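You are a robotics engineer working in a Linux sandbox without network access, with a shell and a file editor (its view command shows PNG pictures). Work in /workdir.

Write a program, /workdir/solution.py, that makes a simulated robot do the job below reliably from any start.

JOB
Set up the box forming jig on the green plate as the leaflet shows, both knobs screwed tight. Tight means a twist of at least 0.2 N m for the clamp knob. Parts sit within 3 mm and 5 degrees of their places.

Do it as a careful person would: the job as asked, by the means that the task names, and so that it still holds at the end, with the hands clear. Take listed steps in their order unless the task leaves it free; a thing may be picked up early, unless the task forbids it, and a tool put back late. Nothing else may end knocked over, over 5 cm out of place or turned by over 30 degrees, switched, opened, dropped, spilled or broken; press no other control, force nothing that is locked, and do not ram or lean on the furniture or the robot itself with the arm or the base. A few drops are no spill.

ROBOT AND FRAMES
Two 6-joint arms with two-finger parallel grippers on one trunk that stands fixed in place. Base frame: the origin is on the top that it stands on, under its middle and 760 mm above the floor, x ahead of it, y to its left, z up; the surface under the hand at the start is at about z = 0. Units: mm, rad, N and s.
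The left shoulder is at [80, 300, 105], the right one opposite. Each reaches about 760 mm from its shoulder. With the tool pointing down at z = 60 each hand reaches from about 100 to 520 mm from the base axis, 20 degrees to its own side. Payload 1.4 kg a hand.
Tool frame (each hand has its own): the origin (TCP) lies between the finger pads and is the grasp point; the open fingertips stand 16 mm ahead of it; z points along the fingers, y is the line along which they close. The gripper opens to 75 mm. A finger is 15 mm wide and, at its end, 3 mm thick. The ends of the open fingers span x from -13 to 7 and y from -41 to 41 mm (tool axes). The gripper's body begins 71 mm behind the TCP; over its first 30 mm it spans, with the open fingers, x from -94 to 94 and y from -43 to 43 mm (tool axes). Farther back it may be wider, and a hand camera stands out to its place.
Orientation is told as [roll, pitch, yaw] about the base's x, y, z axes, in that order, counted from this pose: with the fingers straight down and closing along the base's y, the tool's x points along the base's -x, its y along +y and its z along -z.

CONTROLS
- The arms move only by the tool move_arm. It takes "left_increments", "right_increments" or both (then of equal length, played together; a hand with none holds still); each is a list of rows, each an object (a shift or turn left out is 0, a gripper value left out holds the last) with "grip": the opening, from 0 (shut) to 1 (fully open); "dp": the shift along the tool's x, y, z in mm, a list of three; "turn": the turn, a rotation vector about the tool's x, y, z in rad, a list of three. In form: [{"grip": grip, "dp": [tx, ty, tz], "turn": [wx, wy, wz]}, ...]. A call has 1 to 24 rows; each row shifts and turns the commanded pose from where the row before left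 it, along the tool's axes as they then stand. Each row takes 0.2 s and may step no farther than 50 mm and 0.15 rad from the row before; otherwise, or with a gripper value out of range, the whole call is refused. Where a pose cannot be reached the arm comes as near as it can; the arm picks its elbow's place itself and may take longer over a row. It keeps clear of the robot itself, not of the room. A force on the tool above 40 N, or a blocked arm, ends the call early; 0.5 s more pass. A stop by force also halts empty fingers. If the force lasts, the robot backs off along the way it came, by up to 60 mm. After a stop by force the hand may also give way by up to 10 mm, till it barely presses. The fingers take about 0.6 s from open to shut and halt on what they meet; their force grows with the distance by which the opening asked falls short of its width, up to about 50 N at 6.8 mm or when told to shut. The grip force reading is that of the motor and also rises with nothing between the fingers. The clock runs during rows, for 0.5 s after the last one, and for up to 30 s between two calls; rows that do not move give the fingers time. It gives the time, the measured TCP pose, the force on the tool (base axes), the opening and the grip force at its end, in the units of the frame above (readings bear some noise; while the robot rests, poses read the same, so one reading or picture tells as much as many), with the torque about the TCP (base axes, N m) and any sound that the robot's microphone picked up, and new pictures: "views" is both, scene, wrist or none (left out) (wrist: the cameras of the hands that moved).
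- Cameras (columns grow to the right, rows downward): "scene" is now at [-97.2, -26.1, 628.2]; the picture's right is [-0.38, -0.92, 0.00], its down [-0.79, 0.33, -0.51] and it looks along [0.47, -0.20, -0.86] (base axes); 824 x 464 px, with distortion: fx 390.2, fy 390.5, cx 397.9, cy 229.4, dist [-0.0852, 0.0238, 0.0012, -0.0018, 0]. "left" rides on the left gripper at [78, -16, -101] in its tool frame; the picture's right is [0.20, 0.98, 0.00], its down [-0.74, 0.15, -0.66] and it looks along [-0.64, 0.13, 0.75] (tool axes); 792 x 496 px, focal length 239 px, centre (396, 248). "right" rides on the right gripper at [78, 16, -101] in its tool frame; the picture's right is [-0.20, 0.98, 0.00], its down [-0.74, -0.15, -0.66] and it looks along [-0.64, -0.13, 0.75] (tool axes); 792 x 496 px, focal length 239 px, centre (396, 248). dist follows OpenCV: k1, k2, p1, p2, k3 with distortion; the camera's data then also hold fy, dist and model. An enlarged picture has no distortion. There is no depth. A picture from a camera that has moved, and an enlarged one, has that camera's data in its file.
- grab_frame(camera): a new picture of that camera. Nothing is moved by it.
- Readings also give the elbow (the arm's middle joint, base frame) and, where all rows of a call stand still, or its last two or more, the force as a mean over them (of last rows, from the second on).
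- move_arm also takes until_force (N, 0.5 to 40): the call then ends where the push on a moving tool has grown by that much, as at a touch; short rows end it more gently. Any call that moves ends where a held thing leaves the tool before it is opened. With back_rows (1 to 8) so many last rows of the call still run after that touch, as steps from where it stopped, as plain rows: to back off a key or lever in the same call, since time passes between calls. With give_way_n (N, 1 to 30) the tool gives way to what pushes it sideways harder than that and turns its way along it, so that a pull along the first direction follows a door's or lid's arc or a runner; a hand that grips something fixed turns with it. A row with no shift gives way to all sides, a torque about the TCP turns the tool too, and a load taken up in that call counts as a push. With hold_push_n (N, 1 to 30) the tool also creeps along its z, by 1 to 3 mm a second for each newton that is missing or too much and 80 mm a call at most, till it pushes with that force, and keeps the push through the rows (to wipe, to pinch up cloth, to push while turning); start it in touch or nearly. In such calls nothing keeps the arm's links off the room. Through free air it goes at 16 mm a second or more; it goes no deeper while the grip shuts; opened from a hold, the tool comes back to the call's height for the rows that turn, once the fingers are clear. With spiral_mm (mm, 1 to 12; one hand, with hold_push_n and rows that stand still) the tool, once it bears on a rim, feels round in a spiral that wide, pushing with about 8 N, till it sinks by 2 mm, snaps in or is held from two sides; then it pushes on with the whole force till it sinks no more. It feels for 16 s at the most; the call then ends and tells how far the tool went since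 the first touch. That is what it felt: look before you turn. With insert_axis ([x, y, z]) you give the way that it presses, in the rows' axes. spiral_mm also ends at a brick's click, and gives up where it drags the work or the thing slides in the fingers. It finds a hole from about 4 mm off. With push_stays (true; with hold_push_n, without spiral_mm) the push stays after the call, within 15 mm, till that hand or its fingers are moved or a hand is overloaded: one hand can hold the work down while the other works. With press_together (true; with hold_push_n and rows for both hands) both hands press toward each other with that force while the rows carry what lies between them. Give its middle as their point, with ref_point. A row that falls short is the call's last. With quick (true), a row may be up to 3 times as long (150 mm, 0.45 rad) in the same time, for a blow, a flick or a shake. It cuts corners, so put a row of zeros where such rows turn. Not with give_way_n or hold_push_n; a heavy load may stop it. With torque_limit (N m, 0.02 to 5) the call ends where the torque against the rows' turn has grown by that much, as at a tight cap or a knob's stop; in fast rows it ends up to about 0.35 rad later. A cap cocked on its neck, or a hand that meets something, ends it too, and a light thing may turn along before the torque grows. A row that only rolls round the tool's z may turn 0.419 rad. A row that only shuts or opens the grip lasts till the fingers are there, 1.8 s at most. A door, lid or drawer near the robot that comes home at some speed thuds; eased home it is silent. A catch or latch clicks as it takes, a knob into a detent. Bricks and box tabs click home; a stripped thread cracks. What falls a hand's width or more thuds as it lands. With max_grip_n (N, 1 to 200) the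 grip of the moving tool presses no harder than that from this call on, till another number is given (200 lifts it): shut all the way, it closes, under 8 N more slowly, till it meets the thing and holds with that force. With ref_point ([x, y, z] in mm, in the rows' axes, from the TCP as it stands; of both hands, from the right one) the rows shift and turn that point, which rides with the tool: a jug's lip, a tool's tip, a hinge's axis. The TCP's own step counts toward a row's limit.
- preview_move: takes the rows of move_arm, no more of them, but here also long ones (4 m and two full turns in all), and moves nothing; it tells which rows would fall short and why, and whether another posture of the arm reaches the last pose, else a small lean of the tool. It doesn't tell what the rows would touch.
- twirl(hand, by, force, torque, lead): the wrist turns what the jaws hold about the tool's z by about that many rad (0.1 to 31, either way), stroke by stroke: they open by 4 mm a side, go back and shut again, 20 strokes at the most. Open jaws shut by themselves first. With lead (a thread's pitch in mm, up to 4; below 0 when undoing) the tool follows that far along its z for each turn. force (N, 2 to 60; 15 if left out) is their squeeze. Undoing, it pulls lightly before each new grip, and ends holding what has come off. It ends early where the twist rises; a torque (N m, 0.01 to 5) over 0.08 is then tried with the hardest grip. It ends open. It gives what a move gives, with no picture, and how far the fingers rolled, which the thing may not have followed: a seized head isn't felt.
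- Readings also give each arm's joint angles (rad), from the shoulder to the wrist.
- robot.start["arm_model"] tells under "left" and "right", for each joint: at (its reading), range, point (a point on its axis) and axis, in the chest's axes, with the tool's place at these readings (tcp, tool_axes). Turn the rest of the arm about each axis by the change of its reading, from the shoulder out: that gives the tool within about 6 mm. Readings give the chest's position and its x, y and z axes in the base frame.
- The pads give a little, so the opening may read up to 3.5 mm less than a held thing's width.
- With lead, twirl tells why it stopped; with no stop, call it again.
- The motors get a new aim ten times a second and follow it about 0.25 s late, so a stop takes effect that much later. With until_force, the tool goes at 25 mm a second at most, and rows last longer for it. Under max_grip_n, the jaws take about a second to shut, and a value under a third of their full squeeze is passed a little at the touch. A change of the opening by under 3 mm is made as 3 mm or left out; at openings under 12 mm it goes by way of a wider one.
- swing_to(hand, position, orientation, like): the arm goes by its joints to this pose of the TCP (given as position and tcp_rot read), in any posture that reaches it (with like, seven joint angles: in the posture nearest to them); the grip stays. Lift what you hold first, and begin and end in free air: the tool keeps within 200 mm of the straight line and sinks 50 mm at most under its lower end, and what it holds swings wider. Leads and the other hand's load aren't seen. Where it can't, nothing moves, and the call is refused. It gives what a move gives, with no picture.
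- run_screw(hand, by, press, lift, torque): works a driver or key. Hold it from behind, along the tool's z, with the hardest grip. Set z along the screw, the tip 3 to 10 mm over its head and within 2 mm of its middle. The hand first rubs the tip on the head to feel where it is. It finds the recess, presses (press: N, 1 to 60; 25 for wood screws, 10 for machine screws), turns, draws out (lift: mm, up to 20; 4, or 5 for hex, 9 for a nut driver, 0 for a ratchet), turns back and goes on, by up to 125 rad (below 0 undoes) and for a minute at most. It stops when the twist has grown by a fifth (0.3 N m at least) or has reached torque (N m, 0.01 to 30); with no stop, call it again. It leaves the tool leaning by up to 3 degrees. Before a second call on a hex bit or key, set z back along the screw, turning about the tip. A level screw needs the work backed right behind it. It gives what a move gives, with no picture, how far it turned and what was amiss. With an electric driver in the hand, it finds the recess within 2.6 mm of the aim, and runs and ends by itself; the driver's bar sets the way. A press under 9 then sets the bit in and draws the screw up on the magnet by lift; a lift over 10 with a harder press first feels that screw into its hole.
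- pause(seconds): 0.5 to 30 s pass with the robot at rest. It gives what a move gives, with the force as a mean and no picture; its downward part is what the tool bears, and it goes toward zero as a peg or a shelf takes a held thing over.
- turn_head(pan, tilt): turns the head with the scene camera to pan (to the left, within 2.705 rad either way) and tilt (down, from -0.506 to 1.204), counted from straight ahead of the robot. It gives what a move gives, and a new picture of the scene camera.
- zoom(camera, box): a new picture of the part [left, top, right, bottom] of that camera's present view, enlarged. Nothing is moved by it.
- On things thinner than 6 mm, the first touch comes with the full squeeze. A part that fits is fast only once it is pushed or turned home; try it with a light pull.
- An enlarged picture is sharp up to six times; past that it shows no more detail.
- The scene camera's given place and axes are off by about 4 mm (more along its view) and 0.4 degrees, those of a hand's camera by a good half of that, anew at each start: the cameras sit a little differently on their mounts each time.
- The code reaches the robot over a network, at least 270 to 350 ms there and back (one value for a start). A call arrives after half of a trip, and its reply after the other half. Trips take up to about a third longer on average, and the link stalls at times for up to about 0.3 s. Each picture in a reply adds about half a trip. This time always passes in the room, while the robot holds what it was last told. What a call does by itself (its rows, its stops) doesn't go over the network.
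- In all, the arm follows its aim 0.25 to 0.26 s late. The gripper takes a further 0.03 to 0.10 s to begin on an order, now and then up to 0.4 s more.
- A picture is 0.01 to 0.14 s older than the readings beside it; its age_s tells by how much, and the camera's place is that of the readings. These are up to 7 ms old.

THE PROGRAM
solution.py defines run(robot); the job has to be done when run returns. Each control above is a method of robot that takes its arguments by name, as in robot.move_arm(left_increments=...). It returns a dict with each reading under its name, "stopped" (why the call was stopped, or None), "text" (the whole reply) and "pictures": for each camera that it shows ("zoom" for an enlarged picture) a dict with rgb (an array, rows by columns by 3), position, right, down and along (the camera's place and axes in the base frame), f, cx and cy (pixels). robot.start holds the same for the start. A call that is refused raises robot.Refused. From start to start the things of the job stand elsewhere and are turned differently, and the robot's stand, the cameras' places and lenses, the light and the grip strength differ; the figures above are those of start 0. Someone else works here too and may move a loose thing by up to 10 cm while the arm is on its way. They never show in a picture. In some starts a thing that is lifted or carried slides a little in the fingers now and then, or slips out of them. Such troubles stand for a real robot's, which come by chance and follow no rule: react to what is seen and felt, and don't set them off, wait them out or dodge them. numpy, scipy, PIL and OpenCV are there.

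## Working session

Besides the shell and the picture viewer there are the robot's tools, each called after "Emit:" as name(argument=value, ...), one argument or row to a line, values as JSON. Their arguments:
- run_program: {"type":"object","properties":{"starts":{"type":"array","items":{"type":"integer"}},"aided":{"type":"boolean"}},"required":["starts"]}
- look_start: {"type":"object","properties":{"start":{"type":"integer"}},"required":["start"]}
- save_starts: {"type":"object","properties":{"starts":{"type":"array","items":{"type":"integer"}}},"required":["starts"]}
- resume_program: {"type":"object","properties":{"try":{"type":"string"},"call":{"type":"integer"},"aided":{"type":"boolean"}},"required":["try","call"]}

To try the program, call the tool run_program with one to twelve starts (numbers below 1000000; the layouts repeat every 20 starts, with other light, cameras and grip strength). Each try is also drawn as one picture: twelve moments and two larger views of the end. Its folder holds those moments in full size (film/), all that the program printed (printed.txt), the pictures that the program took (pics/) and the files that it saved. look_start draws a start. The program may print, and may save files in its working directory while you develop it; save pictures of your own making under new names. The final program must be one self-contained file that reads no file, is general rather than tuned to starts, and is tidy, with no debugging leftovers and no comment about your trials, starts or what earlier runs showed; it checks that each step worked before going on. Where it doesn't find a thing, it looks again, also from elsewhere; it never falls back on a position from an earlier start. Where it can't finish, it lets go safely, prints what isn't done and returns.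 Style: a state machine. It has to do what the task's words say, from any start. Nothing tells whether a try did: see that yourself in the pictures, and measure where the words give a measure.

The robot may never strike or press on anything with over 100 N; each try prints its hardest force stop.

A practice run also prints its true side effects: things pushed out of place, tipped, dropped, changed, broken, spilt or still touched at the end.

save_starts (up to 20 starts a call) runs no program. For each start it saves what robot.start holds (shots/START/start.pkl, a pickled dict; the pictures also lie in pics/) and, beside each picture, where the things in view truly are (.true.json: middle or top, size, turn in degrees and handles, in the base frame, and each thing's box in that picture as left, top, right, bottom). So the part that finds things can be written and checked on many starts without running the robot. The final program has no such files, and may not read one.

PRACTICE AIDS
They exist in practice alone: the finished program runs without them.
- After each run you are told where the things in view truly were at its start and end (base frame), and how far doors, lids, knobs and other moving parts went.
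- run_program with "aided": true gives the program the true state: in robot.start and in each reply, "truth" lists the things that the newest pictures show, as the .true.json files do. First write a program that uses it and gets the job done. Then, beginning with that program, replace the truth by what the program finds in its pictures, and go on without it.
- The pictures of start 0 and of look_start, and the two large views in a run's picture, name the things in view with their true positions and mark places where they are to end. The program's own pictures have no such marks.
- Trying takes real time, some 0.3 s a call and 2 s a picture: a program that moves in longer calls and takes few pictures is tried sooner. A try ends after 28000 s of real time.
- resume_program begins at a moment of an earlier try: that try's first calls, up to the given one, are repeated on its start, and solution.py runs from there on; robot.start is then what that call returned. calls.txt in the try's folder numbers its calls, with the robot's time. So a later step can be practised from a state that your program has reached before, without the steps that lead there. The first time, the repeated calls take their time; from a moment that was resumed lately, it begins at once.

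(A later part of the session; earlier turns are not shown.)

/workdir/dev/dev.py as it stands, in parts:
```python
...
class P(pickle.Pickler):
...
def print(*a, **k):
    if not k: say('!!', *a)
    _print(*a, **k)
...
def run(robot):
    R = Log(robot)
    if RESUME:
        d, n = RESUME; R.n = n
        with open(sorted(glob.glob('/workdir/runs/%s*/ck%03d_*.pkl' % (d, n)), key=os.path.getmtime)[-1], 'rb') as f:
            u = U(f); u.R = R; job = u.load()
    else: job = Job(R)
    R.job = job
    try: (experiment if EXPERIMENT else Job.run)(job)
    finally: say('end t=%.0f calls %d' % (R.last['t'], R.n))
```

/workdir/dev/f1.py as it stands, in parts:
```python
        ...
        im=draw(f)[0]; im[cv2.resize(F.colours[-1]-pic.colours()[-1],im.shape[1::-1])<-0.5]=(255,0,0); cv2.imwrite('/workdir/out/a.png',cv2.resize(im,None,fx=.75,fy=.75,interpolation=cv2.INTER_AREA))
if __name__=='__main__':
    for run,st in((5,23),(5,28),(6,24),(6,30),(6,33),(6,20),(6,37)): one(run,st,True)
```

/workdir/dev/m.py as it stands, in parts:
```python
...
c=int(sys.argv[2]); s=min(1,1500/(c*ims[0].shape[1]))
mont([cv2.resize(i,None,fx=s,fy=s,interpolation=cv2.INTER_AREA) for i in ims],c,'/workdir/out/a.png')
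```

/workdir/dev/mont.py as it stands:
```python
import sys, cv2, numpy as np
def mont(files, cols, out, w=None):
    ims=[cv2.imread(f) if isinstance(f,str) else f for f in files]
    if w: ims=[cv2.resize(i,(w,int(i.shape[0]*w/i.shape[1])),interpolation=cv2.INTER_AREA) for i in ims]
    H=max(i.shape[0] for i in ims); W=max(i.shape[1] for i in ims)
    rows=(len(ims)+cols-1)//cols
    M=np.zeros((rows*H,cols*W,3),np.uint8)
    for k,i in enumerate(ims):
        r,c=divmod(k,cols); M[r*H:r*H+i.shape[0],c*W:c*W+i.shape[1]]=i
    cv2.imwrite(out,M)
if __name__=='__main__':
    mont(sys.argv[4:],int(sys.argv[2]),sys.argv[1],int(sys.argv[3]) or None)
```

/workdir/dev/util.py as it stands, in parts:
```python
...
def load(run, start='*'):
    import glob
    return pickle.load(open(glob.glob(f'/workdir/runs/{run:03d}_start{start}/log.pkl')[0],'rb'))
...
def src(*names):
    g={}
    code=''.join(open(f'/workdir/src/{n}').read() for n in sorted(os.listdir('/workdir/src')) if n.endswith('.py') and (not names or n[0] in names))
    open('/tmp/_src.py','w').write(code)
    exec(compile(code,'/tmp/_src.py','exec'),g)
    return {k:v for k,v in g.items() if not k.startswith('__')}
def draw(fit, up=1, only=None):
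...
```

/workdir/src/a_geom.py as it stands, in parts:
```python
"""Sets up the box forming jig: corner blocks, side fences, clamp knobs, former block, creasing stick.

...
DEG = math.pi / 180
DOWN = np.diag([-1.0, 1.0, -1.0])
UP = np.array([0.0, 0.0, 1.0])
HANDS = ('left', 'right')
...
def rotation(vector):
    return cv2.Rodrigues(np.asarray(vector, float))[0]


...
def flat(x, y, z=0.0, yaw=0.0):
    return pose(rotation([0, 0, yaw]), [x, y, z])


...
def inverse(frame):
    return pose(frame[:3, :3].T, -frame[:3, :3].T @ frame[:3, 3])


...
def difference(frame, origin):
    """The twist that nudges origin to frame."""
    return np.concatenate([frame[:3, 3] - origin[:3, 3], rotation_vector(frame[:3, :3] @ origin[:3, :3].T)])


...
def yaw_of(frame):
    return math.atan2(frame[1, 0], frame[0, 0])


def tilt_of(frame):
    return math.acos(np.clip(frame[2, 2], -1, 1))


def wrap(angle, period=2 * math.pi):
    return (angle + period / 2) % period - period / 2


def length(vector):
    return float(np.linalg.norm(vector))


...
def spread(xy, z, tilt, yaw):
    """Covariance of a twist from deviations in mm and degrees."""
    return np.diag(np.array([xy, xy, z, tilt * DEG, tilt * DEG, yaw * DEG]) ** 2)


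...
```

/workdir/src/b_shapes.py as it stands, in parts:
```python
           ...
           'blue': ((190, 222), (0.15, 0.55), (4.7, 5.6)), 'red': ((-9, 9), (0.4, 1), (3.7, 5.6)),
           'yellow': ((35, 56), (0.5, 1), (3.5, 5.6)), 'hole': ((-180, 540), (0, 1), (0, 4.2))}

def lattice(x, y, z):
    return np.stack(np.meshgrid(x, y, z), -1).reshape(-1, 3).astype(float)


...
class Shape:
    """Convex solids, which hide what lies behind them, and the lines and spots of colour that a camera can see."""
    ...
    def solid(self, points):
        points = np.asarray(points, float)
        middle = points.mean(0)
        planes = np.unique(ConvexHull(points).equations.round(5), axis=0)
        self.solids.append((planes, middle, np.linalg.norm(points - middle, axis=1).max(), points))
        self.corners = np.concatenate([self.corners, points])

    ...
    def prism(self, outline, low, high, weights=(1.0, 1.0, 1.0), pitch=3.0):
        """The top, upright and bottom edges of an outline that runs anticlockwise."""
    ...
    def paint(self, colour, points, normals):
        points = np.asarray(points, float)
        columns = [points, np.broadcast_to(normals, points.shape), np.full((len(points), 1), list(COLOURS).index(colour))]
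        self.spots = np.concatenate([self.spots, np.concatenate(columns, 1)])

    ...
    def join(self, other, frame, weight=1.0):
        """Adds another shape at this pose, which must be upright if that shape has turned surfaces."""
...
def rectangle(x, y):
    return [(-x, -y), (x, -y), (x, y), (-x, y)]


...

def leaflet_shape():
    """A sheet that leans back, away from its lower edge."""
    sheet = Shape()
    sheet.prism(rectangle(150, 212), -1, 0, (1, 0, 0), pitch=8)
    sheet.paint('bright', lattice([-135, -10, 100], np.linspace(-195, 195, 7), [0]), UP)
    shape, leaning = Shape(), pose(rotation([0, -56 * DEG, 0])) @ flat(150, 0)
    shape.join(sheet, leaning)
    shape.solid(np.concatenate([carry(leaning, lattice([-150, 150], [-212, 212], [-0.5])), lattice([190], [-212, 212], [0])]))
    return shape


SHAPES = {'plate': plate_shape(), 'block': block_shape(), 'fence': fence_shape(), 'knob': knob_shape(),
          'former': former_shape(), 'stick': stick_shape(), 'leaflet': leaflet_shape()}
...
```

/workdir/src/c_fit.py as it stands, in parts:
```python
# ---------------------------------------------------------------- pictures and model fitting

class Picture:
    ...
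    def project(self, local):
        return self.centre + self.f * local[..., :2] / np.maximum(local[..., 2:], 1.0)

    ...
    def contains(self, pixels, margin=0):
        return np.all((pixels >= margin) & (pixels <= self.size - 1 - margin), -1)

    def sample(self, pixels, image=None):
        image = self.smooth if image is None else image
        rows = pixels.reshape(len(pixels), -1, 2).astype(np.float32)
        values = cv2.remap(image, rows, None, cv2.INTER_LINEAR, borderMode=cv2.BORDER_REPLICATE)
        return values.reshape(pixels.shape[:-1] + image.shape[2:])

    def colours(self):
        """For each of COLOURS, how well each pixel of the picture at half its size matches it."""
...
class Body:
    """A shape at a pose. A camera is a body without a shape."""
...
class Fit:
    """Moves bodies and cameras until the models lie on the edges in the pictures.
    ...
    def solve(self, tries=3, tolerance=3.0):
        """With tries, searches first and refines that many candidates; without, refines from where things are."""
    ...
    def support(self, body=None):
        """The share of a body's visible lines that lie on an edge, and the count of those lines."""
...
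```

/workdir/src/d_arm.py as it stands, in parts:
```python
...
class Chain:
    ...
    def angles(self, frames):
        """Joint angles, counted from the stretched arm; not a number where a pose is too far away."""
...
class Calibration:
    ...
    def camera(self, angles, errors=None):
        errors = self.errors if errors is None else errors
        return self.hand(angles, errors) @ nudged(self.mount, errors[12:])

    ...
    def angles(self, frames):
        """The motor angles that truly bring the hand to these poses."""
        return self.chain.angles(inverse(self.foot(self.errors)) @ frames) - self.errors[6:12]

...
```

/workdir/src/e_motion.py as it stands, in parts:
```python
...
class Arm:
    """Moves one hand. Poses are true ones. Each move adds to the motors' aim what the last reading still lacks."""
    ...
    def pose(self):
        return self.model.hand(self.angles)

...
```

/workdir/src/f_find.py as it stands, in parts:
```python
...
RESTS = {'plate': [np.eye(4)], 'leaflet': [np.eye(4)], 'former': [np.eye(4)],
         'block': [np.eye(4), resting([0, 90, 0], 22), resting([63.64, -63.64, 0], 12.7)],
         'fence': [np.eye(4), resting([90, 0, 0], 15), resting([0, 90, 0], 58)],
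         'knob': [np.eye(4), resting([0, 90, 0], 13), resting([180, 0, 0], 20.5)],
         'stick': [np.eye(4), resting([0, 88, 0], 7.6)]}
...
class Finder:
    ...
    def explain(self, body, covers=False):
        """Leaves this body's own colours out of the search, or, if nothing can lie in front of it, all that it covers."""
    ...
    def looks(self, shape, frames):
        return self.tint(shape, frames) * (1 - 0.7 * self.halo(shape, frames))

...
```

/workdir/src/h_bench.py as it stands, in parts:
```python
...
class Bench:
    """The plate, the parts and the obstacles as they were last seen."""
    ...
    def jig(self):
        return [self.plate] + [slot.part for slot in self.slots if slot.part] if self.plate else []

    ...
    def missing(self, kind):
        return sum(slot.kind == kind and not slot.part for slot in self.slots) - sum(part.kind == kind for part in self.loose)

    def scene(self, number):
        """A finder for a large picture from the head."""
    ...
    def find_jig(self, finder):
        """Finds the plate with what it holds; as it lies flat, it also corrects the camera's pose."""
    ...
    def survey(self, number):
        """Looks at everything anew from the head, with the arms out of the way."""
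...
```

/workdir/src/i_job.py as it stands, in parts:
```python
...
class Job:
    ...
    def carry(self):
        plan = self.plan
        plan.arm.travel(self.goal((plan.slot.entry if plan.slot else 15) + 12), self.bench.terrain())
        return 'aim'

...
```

```bash
cd /workdir; ls -la --time-style=full-iso runs/006_*/log.pkl runs/005_*/log.pkl; cat runs/016_start1/pics/005_zoom.json | tr -d ' \n' | cut -c1-600; echo; cat runs/016_start1/pics/004_scene.json | tr -d ' \n' | cut -c1-700; echo; head -12 runs/016_start1/calls.txt | cut -c1-200; ls runs/016_start1/pics | wc -l; cat dev/base.py; python - <<'E'
import json,glob
for s in range(20):
    T=json.load(open(glob.glob(f'/workdir/shots/{s}/pics/*scene*.true.json')[0]))
    T=T if isinstance(T,list) else T['things']
    print(s,[(t['name'][:12],t['centre'],t.get('size'),t.get('yaw')) for t in T if 'leaf' in t['name'] or 'plate' in t['name']])
E
```

```text
-rw-r--r-- 1 agent agent 15254501 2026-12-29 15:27:13.831054039 +0000 runs/005_start23/log.pkl
-rw-r--r-- 1 agent agent 15247473 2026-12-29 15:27:16.331054130 +0000 runs/005_start28/log.pkl
-rw-r--r-- 1 agent agent 15255937 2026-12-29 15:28:42.559057282 +0000 runs/006_start20/log.pkl
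-rw-r--r-- 1 agent agent 15255639 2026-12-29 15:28:53.503132669 +0000 runs/006_start24/log.pkl
-rw-r--r-- 1 agent agent 15255038 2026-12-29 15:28:38.359057128 +0000 runs/006_start30/log.pkl
-rw-r--r-- 1 agent agent 15254756 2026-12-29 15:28:40.639057212 +0000 runs/006_start33/log.pkl
-rw-r--r-- 1 agent agent 15252470 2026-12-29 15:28:39.855057183 +0000 runs/006_start37/log.pkl
{"position":[-92.8,-20.8,630.8],"right":[-0.2949,-0.9555,0.0],"down":[-0.8034,0.248,-0.5414],"along":[0.5173,-0.1597,-0.8408],"f":976.4,"cx":789.0,"cy":120.5,"age_s":0.051}

{"position":[-92.8,-20.8,630.8],"right":[-0.2948,-0.9556,0.0],"down":[-0.8034,0.2479,-0.5414],"along":[0.5174,-0.1596,-0.8407],"f":421.2,"cx":397.9,"cy":229.4,"fy":421.6,"dist":[-0.0852,0.0238,0.0012,-0.0018,0],"model":"radial","age_s":0.038}

1 4.8 s move_arm
2 9.8 s move_arm
3 11.3 s turn_head
4 11.8 s zoom
5 12.4 s zoom
6 12.9 s zoom
7 30.4 s move_arm
8 32.5 s move_arm
9 32.9 s grab_frame
10 35.9 s move_arm
11 36.3 s grab_frame
12 42.5 s move_arm
444
import math, pickle, time
import numpy as np
import cv2
from scipy.spatial.transform import Rotation as Rot
R0 = np.diag([-1.0, 1.0, -1.0])
def rotv(v): return cv2.Rodrigues(np.asarray(v, float))[0]
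def logr(R): return Rot.from_matrix(R).as_rotvec()
def rz(a): return rotv([0, 0, a])
def pose(R=None, p=(0, 0, 0)):
    T = np.eye(4)
    if R is not None: T[:3, :3] = R
    T[:3, 3] = p
    return T
def inv(T): return pose(T[:3, :3].T, -T[:3, :3].T @ T[:3, 3])
def down(p, yaw=0.0): return pose(rz(yaw) @ R0, p)
def read_pose(r, h): return pose(Rot.from_euler('xyz', r[h + '_tcp_rot']).as_matrix() @ R0, r[h + '_position'])
def rows_to(A, B, step=25.0, turn=0.12, n=1):
    w = logr(A[:3, :3].T @ B[:3, :3]); d = B[:3, 3] - A[:3, 3]
    n = max(n, int(np.ceil(np.linalg.norm(d) / step)), int(np.ceil(np.linalg.norm(w) / turn)))
    rows = []; R = A[:3, :3]
    for i in range(n):
        rows.append({'dp': (R.T @ d / n).tolist(), 'turn': (w / n).tolist()})
        R = R @ rotv(w / n)
    return rows
class Log:
    def __init__(s, robot):
        s.r = robot; s.log = [('start', {}, robot.start)]; s.start = robot.start; s.last = robot.start; s.Refused = robot.Refused
    def __getattr__(s, name):
        def f(**k):
            r = getattr(s.r, name)(**k)
            s.log.append((name, k, r))
            if 'left_position' in r or 'right_position' in r: s.last = {**s.last, **r}
            return r
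        return f
    def save(s): pickle.dump(s.log, open('log.pkl', 'wb'))
0 [('jig plate', [242.0, -34.0, 19.0], [274.0, 180.0, 38.0], 162.0)]
1 [('jig plate', [290.0, -55.0, 19.0], [274.0, 180.0, 38.0], -90.0)]
2 [('jig plate', [290.0, -155.0, 19.0], [274.0, 180.0, 38.0], -90.0)]
3 [('jig plate', [261.0, -58.0, 19.0], [274.0, 180.0, 38.0], -176.0)]
4 [('jig plate', [246.0, -69.0, 19.0], [274.0, 180.0, 38.0], 9.0)]
5 [('jig plate', [290.0, -105.0, 19.0], [274.0, 180.0, 38.0], -90.0)]
6 [('jig plate', [290.0, -105.0, 19.0], [274.0, 180.0, 38.0], -90.0)]
7 [('jig plate', [290.0, -155.0, 19.0], [274.0, 180.0, 38.0], -90.0)]
8 [('jig plate', [290.0, -205.0, 19.0], [274.0, 180.0, 38.0], -90.0)]
9 [('jig plate', [290.0, -105.0, 19.0], [274.0, 180.0, 38.0], -90.0)]
10 [('jig plate', [245.0, -131.0, 19.0], [274.0, 180.0, 38.0], 12.0)]
11 [('jig plate', [243.0, -157.0, 19.0], [274.0, 180.0, 38.0], -96.0)]
12 [('jig plate', [290.0, -155.0, 19.0], [274.0, 180.0, 38.0], -90.0)]
13 [('jig plate', [237.0, -143.0, 19.0], [274.0, 180.0, 38.0], 1.0)]
14 [('jig plate', [290.0, -155.0, 19.0], [274.0, 180.0, 38.0], -90.0)]
15 [('jig plate', [290.0, -155.0, 19.0], [274.0, 180.0, 38.0], -90.0)]
16 [('jig plate', [290.0, -155.0, 19.0], [274.0, 180.0, 38.0], -90.0)]
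17 [('jig plate', [290.0, -55.0, 19.0], [274.0, 180.0, 38.0], -90.0)]
18 [('jig plate', [290.0, -155.0, 19.0], [274.0, 180.0, 38.0], -90.0)]
19 [('jig plate', [290.0, -155.0, 19.0], [274.0, 180.0, 38.0], -90.0)]
```

```bash
cd /workdir; cat > dev/f3.py <<'E'
from util import *
import time, json, glob
globals().update(src())
np.set_printoptions(linewidth=220,suppress=True,precision=2)
KIND={'jig plate':'plate','corner block':'block','side fence':'fence','former block':'former','clamp knob':'knob','creasing stick':'stick'}
PER={'plate':360,'block':360,'fence':180,'former':180,'knob':1e-3,'stick':1e-3}
def pic(f):
    d=json.load(open(f[:-3]+'json')); d['rgb']=cv2.imread(f)[...,::-1].copy(); return d
class Fake:
    def __init__(s,d,st):
        s.start=pickle.load(open(f'/workdir/shots/{st%20}/start.pkl','rb'))
        s.files=[f for f in sorted(glob.glob(d+'/pics/*.png'),key=lambda f:int(f.split('/')[-1].split('_')[0])) if '/000_' not in f]
    def turn_head(s,**k): return {'pictures':{'scene':pic(s.files.pop(0))}}
    def zoom(s,**k): return {'pictures':{'zoom':pic(s.files.pop(0))}}
def truth(st):
    T=json.load(open(glob.glob(f'/workdir/shots/{st%20}/pics/*scene*.true.json')[0])); T=T if isinstance(T,list) else T['things']
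    for f in glob.glob(f'/workdir/shots/{st%20}/pics/*.true.json'):
        U=json.load(open(f)); T+=[u for u in (U if isinstance(U,list) else U['things']) if not any(u['centre']==t['centre'] for t in T)]
    return T
def setup(d):
    st=int(d.split('start')[-1]); R=Fake(d,st); arms=[Arm(R,h) for h in HANDS]
    for a in arms: a.angles=a.model.angles(flat(*a.chain.foot,a.outward*88*DEG)@pose(rotation([0,-25*DEG,0])@DOWN,[390,0,190]))
    B=Bench(R,arms); keep=[]
    sc=B.scene
    B.scene=lambda n:(keep.append(sc(n)),keep[-1])[1]
    return st,B,keep
def one(d,show=None,quiet=False):
    st,B,keep=setup(d); t0=time.time(); B.survey(0); F=keep[0]; tr=truth(st)
    line=f'{st} {time.time()-t0:.0f}s leaflet '+str([(b.pose[:2,3].round(),round(yaw_of(b.pose)/DEG)) for b in B.fixed[1:]]).replace('array','')
    for kind in PER:
        bs=[B.plate] if kind=='plate' else [p for p in B.loose if p.kind==kind]
        line+=' '+kind[:2].upper()+(' MISSING' if kind!='plate' and B.missing(kind) else '')
        for b in bs:
            c=carry(b.pose,(b.shape.corners.min(0)+b.shape.corners.max(0))/2); T=[t for t in tr if KIND.get(t['name'])==kind]
            q=getattr(b,'quality',1)
            if not T: line+=f' ?q{q:.2f}{c.round()}'; continue
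            t=min(T,key=lambda t:length(c-t['centre'])); e=c-t['centre']; y=wrap(yaw_of(b.pose)/DEG-t['yaw'],PER[kind]); dt=tilt_of(b.pose)/DEG-t['tilt']
            bad=length(e[:2])>10 or abs(e[2])>6 or abs(y)>6 or abs(dt)>6
            line+=f' {q:.2f}'[1:].replace('0.','.') + (f"!!{e.round(0)} y{y:.0f} t{tilt_of(b.pose)/DEG:.0f}/{t['tilt']} " if bad else '')
    print(line,flush=True)
    if show:
        f=Fit([(F.picture,F.camera)],B.jig()+B.loose+B.fixed[1:],{F.camera:spread(.01,.01,.001,.001)}).solve(0)
        im=draw(f)[0]; return cv2.resize(im,None,fx=show,fy=show,interpolation=cv2.INTER_AREA)
if __name__=='__main__':
    ims=[one(d,0.38) for p in sys.argv[1:] for d in sorted(glob.glob('/workdir/runs/%s*'%p))]
    w=max(i.shape[1] for i in ims); h=max(i.shape[0] for i in ims)
    mont([cv2.copyMakeBorder(i,0,h-i.shape[0],0,w-i.shape[1],0) for i in ims[:8]],2,'/workdir/out/a.png')
E
python dev/f3.py 005 006 016 2>&1 | cut -c1-400
```

```text
23 11s leaflet [(([433.,  12.]), 0)] PL1.00 BL.71.69.68.60 FE.75.57 FO.73 KN.70.69 ST.65
28 12s leaflet [(([ 431., -136.]), 0)] PL1.00 BL MISSING.66.59.61 FE.76.58 FO.66 KN.70.62 ST.57
20 10s leaflet [] PL1.00 BL.70.68.68.66 FE.76.63 FO.68 KN.69.63 ST.57
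24 11s leaflet [] PL1.00 BL.71.71.71.64 FE.71.64 FO.64 KN.70.69 ST.63
30 12s leaflet [(([431., -88.]), 0)] PL1.00 BL.75.62.70.22!![   8. -433.    2.] y-98 t113/22  FE.76.57 FO.68 KN.62.53!![ -1. -52.  -2.] y0 t0/0  ST.57
33 12s leaflet [(([429., -86.]), 0)] PL1.00 BL MISSING.71.62.61 FE.77.56 FO.64 KN.72.66!![  2. -52.  -2.] y0 t0/0  ST.62
37 14s leaflet [(([420., 131.]), 0)] PL1.00 BL.61.67.60.59 FE.76.40!![  63. -366.    4.] y78 t84/0  FO.65 KN.64.31!![-2.  6.  2.] y0 t21/90  ST.50!![ 5. -0. -6.] y-0 t0/0 
1 10s leaflet [(([414., 125.]), 0)] PL1.00 BL.71.67.62.54 FE.69.36!![ 117. -384.    6.] y78 t84/0  FO.74 KN.66.66 ST.47!![-3. -6. -7.] y-0 t0/0 
```

View /workdir/out/a.png

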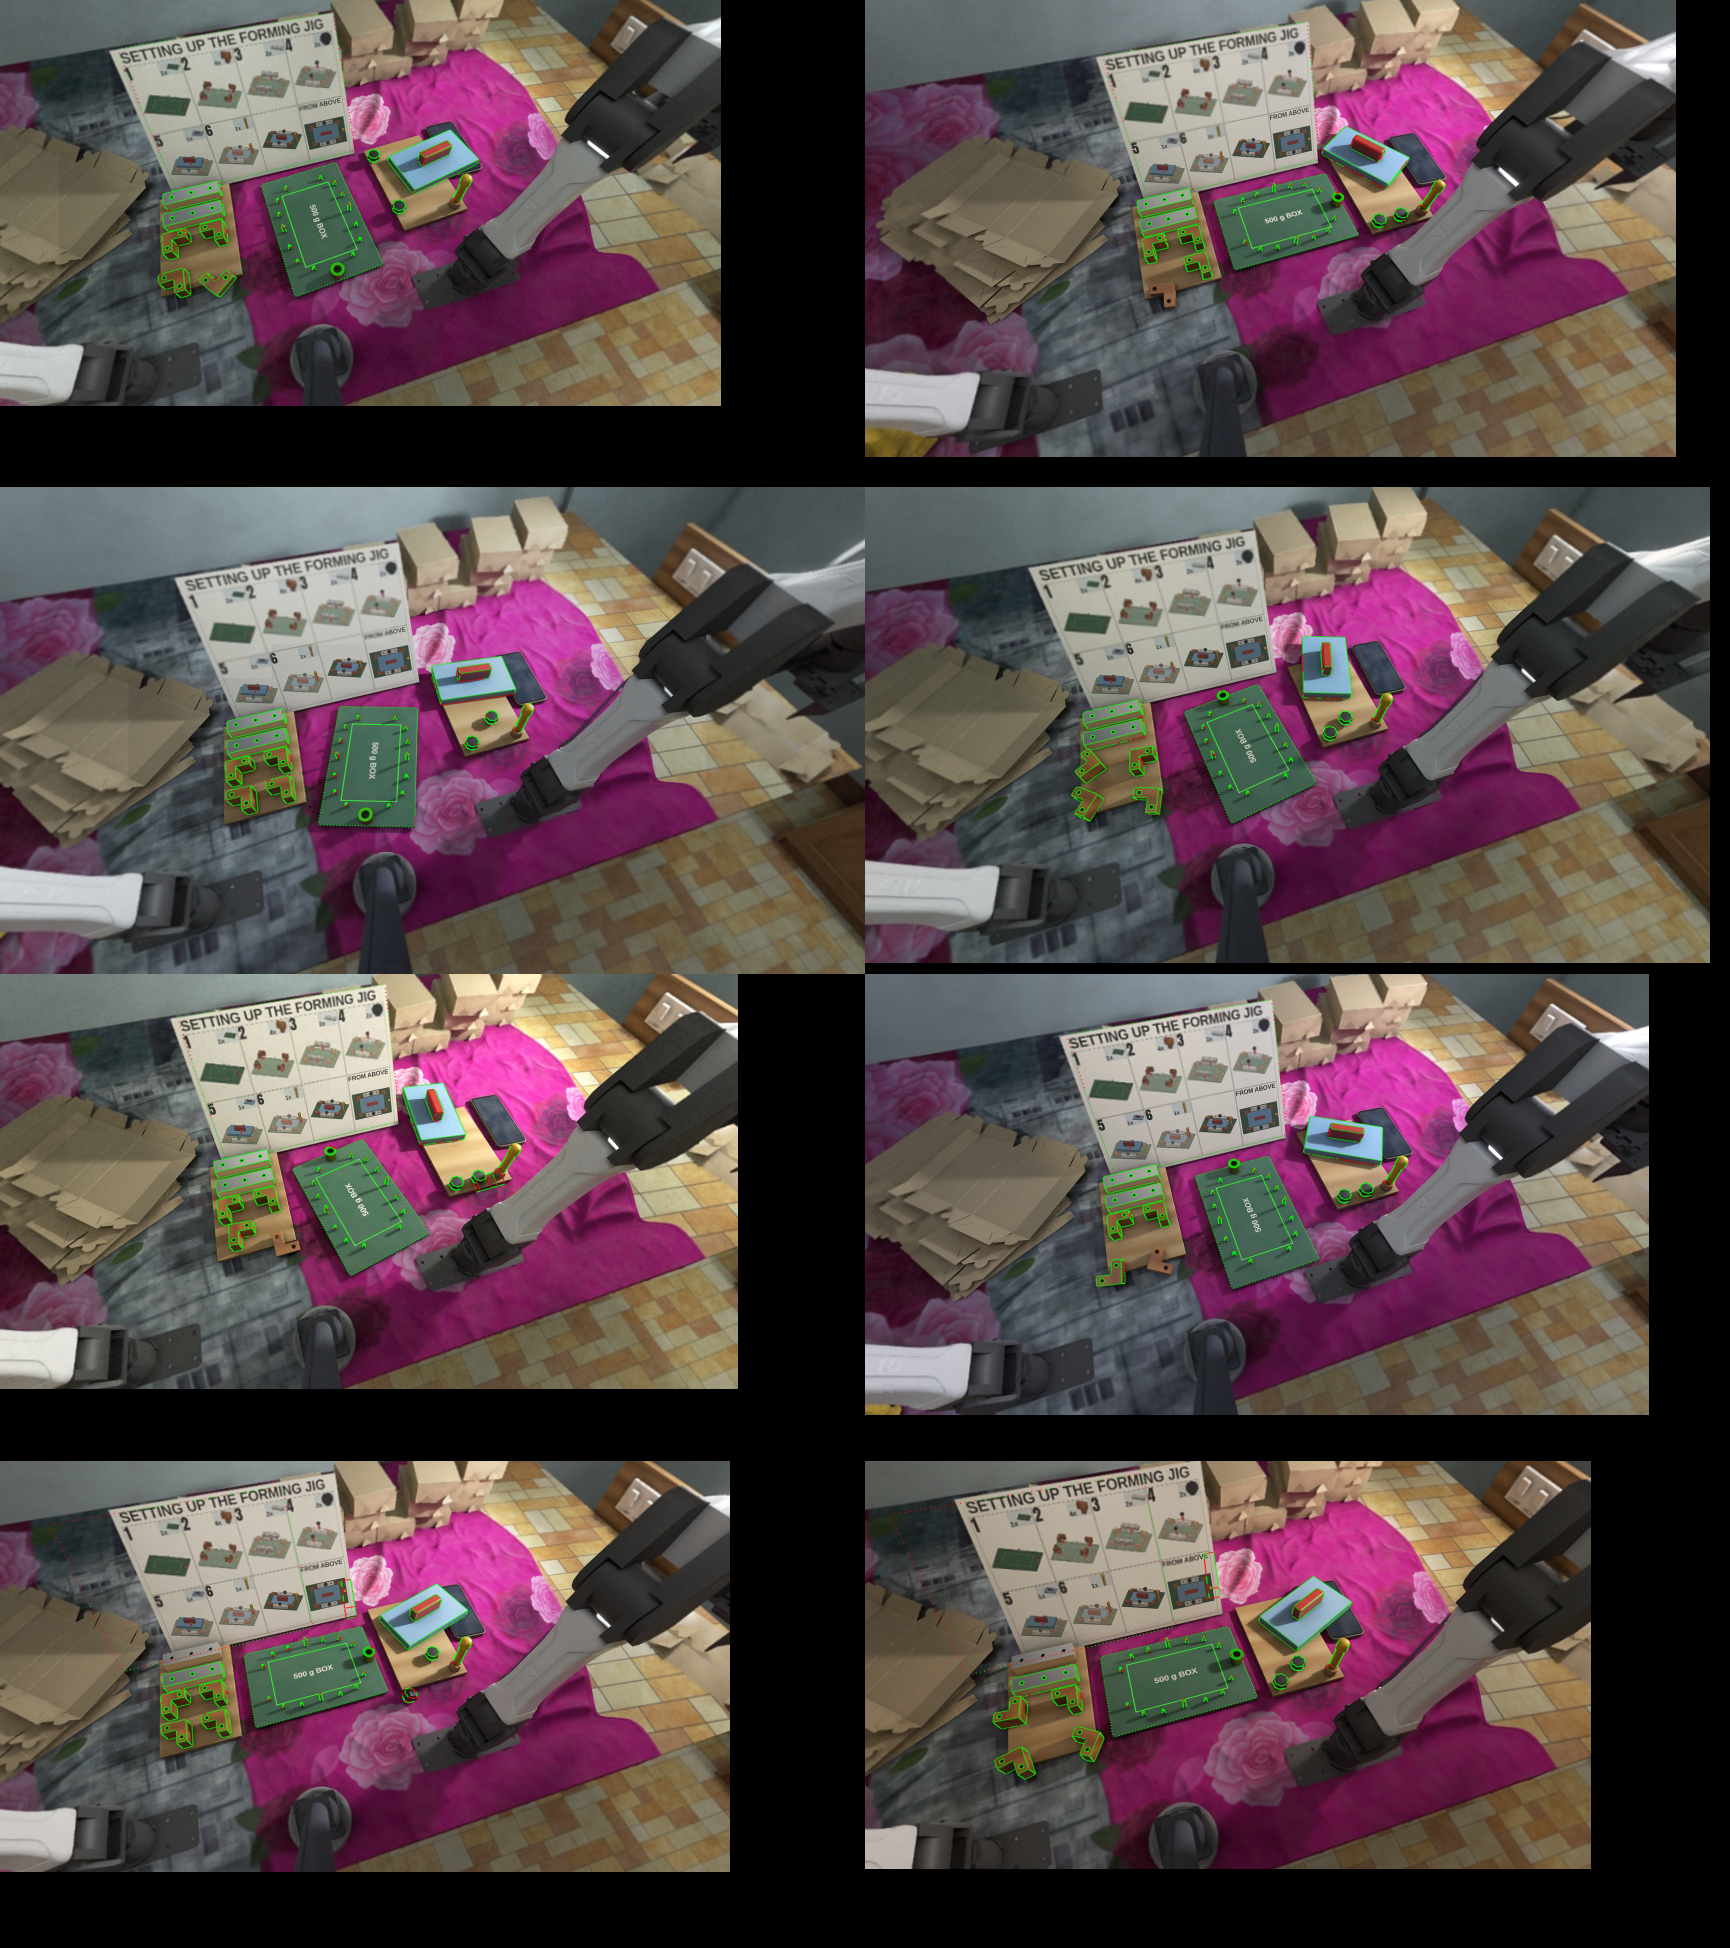

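```bash
cd /workdir; cat > dev/f4.py <<'E'
from f3 import *
from scipy.optimize import least_squares
for d in sorted(glob.glob('/workdir/runs/00[56]*')+glob.glob('/workdir/runs/016*')):
    st,B,keep=setup(d); F=B.scene(0); B.find_jig(F); tr=truth(st); P=F.picture
    y0=-55-0 if False else 0
    hsv=cv2.cvtColor(P.smooth+20,cv2.COLOR_RGB2HSV)
    def at(X):
        px=P.project(carry(inverse(F.camera.pose),X)).round().astype(int); px=px[P.contains(px)]; v=hsv[px[:,1],px[:,0]]; v[:,2]=np.log(v[:,2]-17)
        return np.percentile(v,[15,50,85],axis=0).T.round(2)
    fy=[t for t in tr if t['name']=='side fence'][0]['centre'][1]
    fr=flat(431,fy-172,0)
    sh=SHAPES['leaflet']
    print(st,'leaf',at(carry(fr,sh.spots[:,:3])).ravel(),'fence',at(np.concatenate([np.array(t['centre'])+lattice([-9,9],[-50,-20,20,50],[12]) for t in tr if t['name']=='side fence'])).ravel())
    for t in tr:
        if t['name']=='corner block' and t['tilt']>5:
            print('   block',t['centre'],t['tilt'],at(np.array(t['centre'])+lattice([-12,0,12],[-12,0,12],[12])).ravel())
    # leaflet: free fit
    b=Body(sh,fr); f=Fit([(P,F.camera)],[b],{b:spread(15,15,4,2)},B.jig()).solve(5); print('    fit',f.support(),(difference(b.pose,fr)/[1,1,1,DEG,DEG,DEG]).round(1))
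E
cd dev; python f4.py 2>&1 | cut -c1-250
```

```text
23 leaf [58.54 63.36 73.21  0.06  0.07  0.07  4.9   5.17  5.23] fence [147.44 162.11 175.19   0.03   0.05   0.06   4.7    4.88   5.  ]
   block [189.0, 151.0, 23.0] 15 [25.09 29.94 36.55  0.37  0.43  0.47  4.66  4.77  4.88]
    fit (np.float64(0.7054877225979435), np.float64(182.0)) [-2.7  3.6  6.4  0.2 -4.4  0.1]
28 leaf [35.24 39.16 46.76  0.06  0.07  0.08  4.95  5.25  5.3 ] fence [ 51.59  61.8  102.76   0.02   0.03   0.04   4.88   5.02   5.1 ]
   block [182.0, 74.0, 21.0] 14 [22.38 23.55 26.22  0.35  0.42  0.43  3.79  4.74  4.85]
    fit (np.float64(0.7176370991201503), np.float64(182.0)) [-2.  14.1 -0.6 -2.6 -4.4 -4.4]
20 leaf [47.44 63.28 76.4   0.03  0.03  0.04  5.08  5.22  5.29] fence [ 74.88 165.21 195.02   0.02   0.02   0.06   4.78   4.91   5.05]
    fit (np.float64(0.6562001435550096), np.float64(182.0)) [-3.8 11.6  3.7 -1.  -4.5 -2. ]
24 leaf [51.45 56.98 68.91  0.05  0.07  0.08  4.92  5.16  5.24] fence [ 83.1  113.05 159.7    0.04   0.05   0.05   4.69   4.85   4.98]
   block [180.0, 137.0, 21.0] 12 [25.85 27.1  37.31  0.15  0.42  0.46  3.92  4.74  4.83]
    fit (np.float64(0.6971650632338189), np.float64(182.0)) [ 6.3 15.8 -3.2 -1.  -4.1 -1.5]
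30 leaf [42.57 46.31 50.59  0.09  0.1   0.11  5.1   5.36  5.43] fence [62.89 73.77 90.92  0.04  0.05  0.06  4.95  5.11  5.2 ]
   block [187.0, 28.0, 22.0] 22 [25.31 28.64 34.68  0.39  0.45  0.46  4.89  4.97  5.09]
    fit (np.float64(0.6997488171882199), np.float64(182.0)) [-6.9  5.8  7.1  0.9 -4.1  1.1]
33 leaf [21.33 32.84 38.09  0.04  0.06  0.07  4.98  5.26  5.3 ] fence [ 37.13  43.97 151.25   0.01   0.03   0.04   4.85   5.03   5.12]
   block [191.0, 150.0, 24.0] 22 [ 21.41  26.29 175.23   0.16   0.37   0.42   4.29   4.72   4.87]
   block [185.0, 54.0, 22.0] 14 [21.97 25.41 32.46  0.33  0.4   0.45  4.81  4.87  4.94]
    fit (np.float64(0.6740139806818063), np.float64(182.0)) [-14.4   8.3   6.9  -0.1  -2.2   0.3]
37 leaf [35.63 38.21 42.37  0.08  0.1   0.1   4.99  5.26  5.32] fence [40.84 48.61 66.46  0.03  0.04  0.06  4.73  4.91  5.04]
    fit (np.float64(0.7132956775014074), np.float64(182.0)) [-0.6  9.7  5.5  0.3 -4.6 -0. ]
1 leaf [32.88 35.65 37.12  0.13  0.14  0.16  4.94  5.18  5.23] fence [37.16 42.87 50.75  0.04  0.06  0.07  4.61  4.78  4.92]
    fit (np.float64(0.7066575816370366), np.float64(179.0)) [ 0.7 11.1 -3.5 -0.9 -4.1 -2. ]
```

```bash
cd /workdir; cat > dev/f4.py <<'E'
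from f3 import *
from scipy.optimize import least_squares
for d in sorted(glob.glob('/workdir/runs/00[56]*')+glob.glob('/workdir/runs/016*')):
    st,B,keep=setup(d); F=B.scene(0); B.find_jig(F); tr=truth(st); P=F.picture
    fy=[t for t in tr if t['name']=='side fence'][0]['centre'][1]
    lean=flat(431,fy-165,0)@pose(rotation([0,-60*DEG,0]))
    out=[]
    # each edge on its own, moving within the sheet's plane
    for name,a,b,ax in (('bottom',(0,-200,0),(0,100,0),0),('top',(300,-200,0),(300,200,0),0),('right',(10,-212,0),(290,-212,0),1),('left',(60,212,0),(290,212,0),1)):
        pts=np.linspace(a,b,40); offs=np.arange(-30,30.1,0.5)
        G=pts[:,None]+offs[None,:,None]*np.eye(3)[ax]
        v=P.sample(P.project(carry(inverse(F.camera.pose)@lean,G))).min(2)
        g=(v[:,4:]-v[:,:-4])*(1 if name in('bottom','right') else -1)
        e=offs[2:-2][g.argmax(1)]
        out.append('%s %s'%(name,[float(np.median(e[i:i+13]))+a[ax] for i in (0,13,26)]))
    print(st,fy,*out)
E
cd dev; python f4.py 2>&1 | cut -c1-250
```

```text
23 185.0 bottom [-6.5, -6.5, -6.0] top [299.0, 300.0, 300.0] right [-206.5, -217.0, -218.0] left [210.5, 210.5, 210.5]
28 35.0 bottom [-8.5, -8.5, -8.5] top [297.5, 298.5, 298.5] right [-213.5, -213.0, -213.5] left [215.5, 215.5, 215.5]
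20 185.0 bottom [-3.5, -3.0, -3.0] top [300.5, 301.5, 302.0] right [-210.5, -211.0, -212.0] left [215.5, 215.0, 215.0]
24 185.0 bottom [-5.0, -5.0, -5.0] top [300.0, 300.0, 300.0] right [-211.0, -211.0, -211.5] left [216.0, 216.5, 216.5]
30 85.0 bottom [-8.0, -8.0, -7.5] top [298.0, 299.0, 299.0] right [-215.0, -215.0, -215.5] left [213.5, 213.0, 213.0]
33 85.0 bottom [-7.0, -7.5, -8.0] top [298.5, 298.5, 298.0] right [-212.5, -212.0, -212.0] left [205.5, 216.0, 216.5]
37 185.0 bottom [-5.5, -5.0, -4.5] top [300.0, 300.5, 301.0] right [-200.0, -210.5, -211.5] left [216.0, 215.5, 215.5]
1 185.0 bottom [-11.5, -10.5, -10.0] top [286.5, 297.5, 297.5] right [-207.0, -218.0, -219.0] left [212.0, 211.5, 211.0]
```

```bash
cd /workdir; python - <<'E'
import re
p='src/b_shapes.py'; s=open(p).read()
s=s.replace("""'yellow': ((35, 56), (0.5, 1), (3.5, 5.6)), 'hole': ((-180, 540), (0, 1), (0, 4.2))}""","""'yellow': ((35, 56), (0.5, 1), (3.5, 5.6)), 'hole': ((-180, 540), (0, 1), (0, 4.2)),
           'paper': ((-180, 540), (0, 0.2), (4.85, 5.6))}""")
a=s.index('def leaflet_shape'); b=s.index("SHAPES = {")
s=s[:a]+'''def leaflet_shape():
    """A sheet that leans back, away from its lower edge."""
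    sheet, shape, leaning = Shape(), Shape(), pose(rotation([0, -60 * DEG, 0])) @ flat(153, 0)
    sheet.prism(rectangle(153, 214), -1, 0, (1, 0, 0), pitch=8)
    sheet.paint('paper', lattice([-135, -70, -10, 50, 100], np.linspace(-200, 200, 9), [0]), UP)
    shape.join(sheet, leaning)
    shape.solid([*carry(leaning, lattice([-153, 153], [-214, 214], [-0.5])), *lattice([190], [-214, 214], [0])])
    return shape


'''+s[b:]
open(p,'w').write(s)
E
cat > dev/f5.py <<'E'
from f3 import *
st,B,keep=setup('/workdir/runs/006_start37'); F=B.scene(0); B.find_jig(F); P=F.picture
t=[t for t in truth(st) if t['name']=='clamp knob' and t['tilt']>45][0]; print(t)
for b in B.jig(): F.explain(b)
c=P.project(carry(inverse(F.camera.pose),t['centre'])).round().astype(int)
ims=[cv2.resize(P.rgb[c[1]-40:c[1]+40,c[0]-40:c[0]+40,::-1],None,fx=5,fy=5,interpolation=cv2.INTER_CUBIC)]
ims.append(cv2.resize(cv2.cvtColor((F.colours[3][c[1]//2-20:c[1]//2+20,c[0]//2-20:c[0]//2+20]*255).astype(np.uint8),cv2.COLOR_GRAY2BGR),(400,400)))
sh=SHAPES['knob']
for yaw in range(0,360,30):
    fr=flat(*t['centre'][:2],0,yaw*DEG)@RESTS['knob'][1]@flat(0,0,-10)
    b=Body(sh,fr); f=Fit([(P,F.camera)],[b],{b:spread(3,3,8,12)}).solve(3)
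    print(yaw,np.round(f.support(),2),F.looks(sh,b.pose[None]).round(2),round(tilt_of(b.pose)/DEG), b.pose[:3,2].round(2))
    if f.support()[0]>0.5 and len(ims)<6: ims.append(draw(f,5)[0][c[1]*5-200:c[1]*5+200,c[0]*5-200:c[0]*5+200])
mont(ims,3,'/workdir/out/a.png')
E
cd dev; python f5.py
```

```text
{'name': 'clamp knob', 'centre': [177.0, -228.0, 14.0], 'size': [28.0, 28.0, 21.0], 'yaw': 87.0, 'tilt': 90, 'foot_top_z': [-6.0, 33.0], 'box': [472, 269, 489, 285]}
0 [ 0.45 84.6 ] [0.24] 88 [1.   0.02 0.04]
30 [ 0.43 60.1 ] [0.43] 80 [0.95 0.28 0.17]
60 [ 0.39 82.1 ] [0.56] 83 [0.36 0.93 0.11]
90 [ 0.39 83.1 ] [0.52] 97 [ 0.09  0.99 -0.12]
120 [ 0.41 80.1 ] [0.49] 85 [-0.28  0.96  0.08]
150 [ 0.62 80.1 ] [0.5] 88 [-1.    0.05  0.03]
180 [ 0.62 80.1 ] [0.48] 88 [-1.    0.02  0.03]
210 [ 0.54 81.1 ] [0.46] 89 [-1.   -0.01  0.03]
240 [ 0.41 84.6 ] [0.66] 105 [-0.25 -0.93 -0.27]
270 [ 0.45 84.6 ] [0.62] 103 [ 0.36 -0.91 -0.22]
300 [ 0.43 84.6 ] [0.62] 95 [ 0.41 -0.91 -0.09]
330 [ 0.43 84.6 ] [0.41] 102 [ 0.94 -0.26 -0.21]
```

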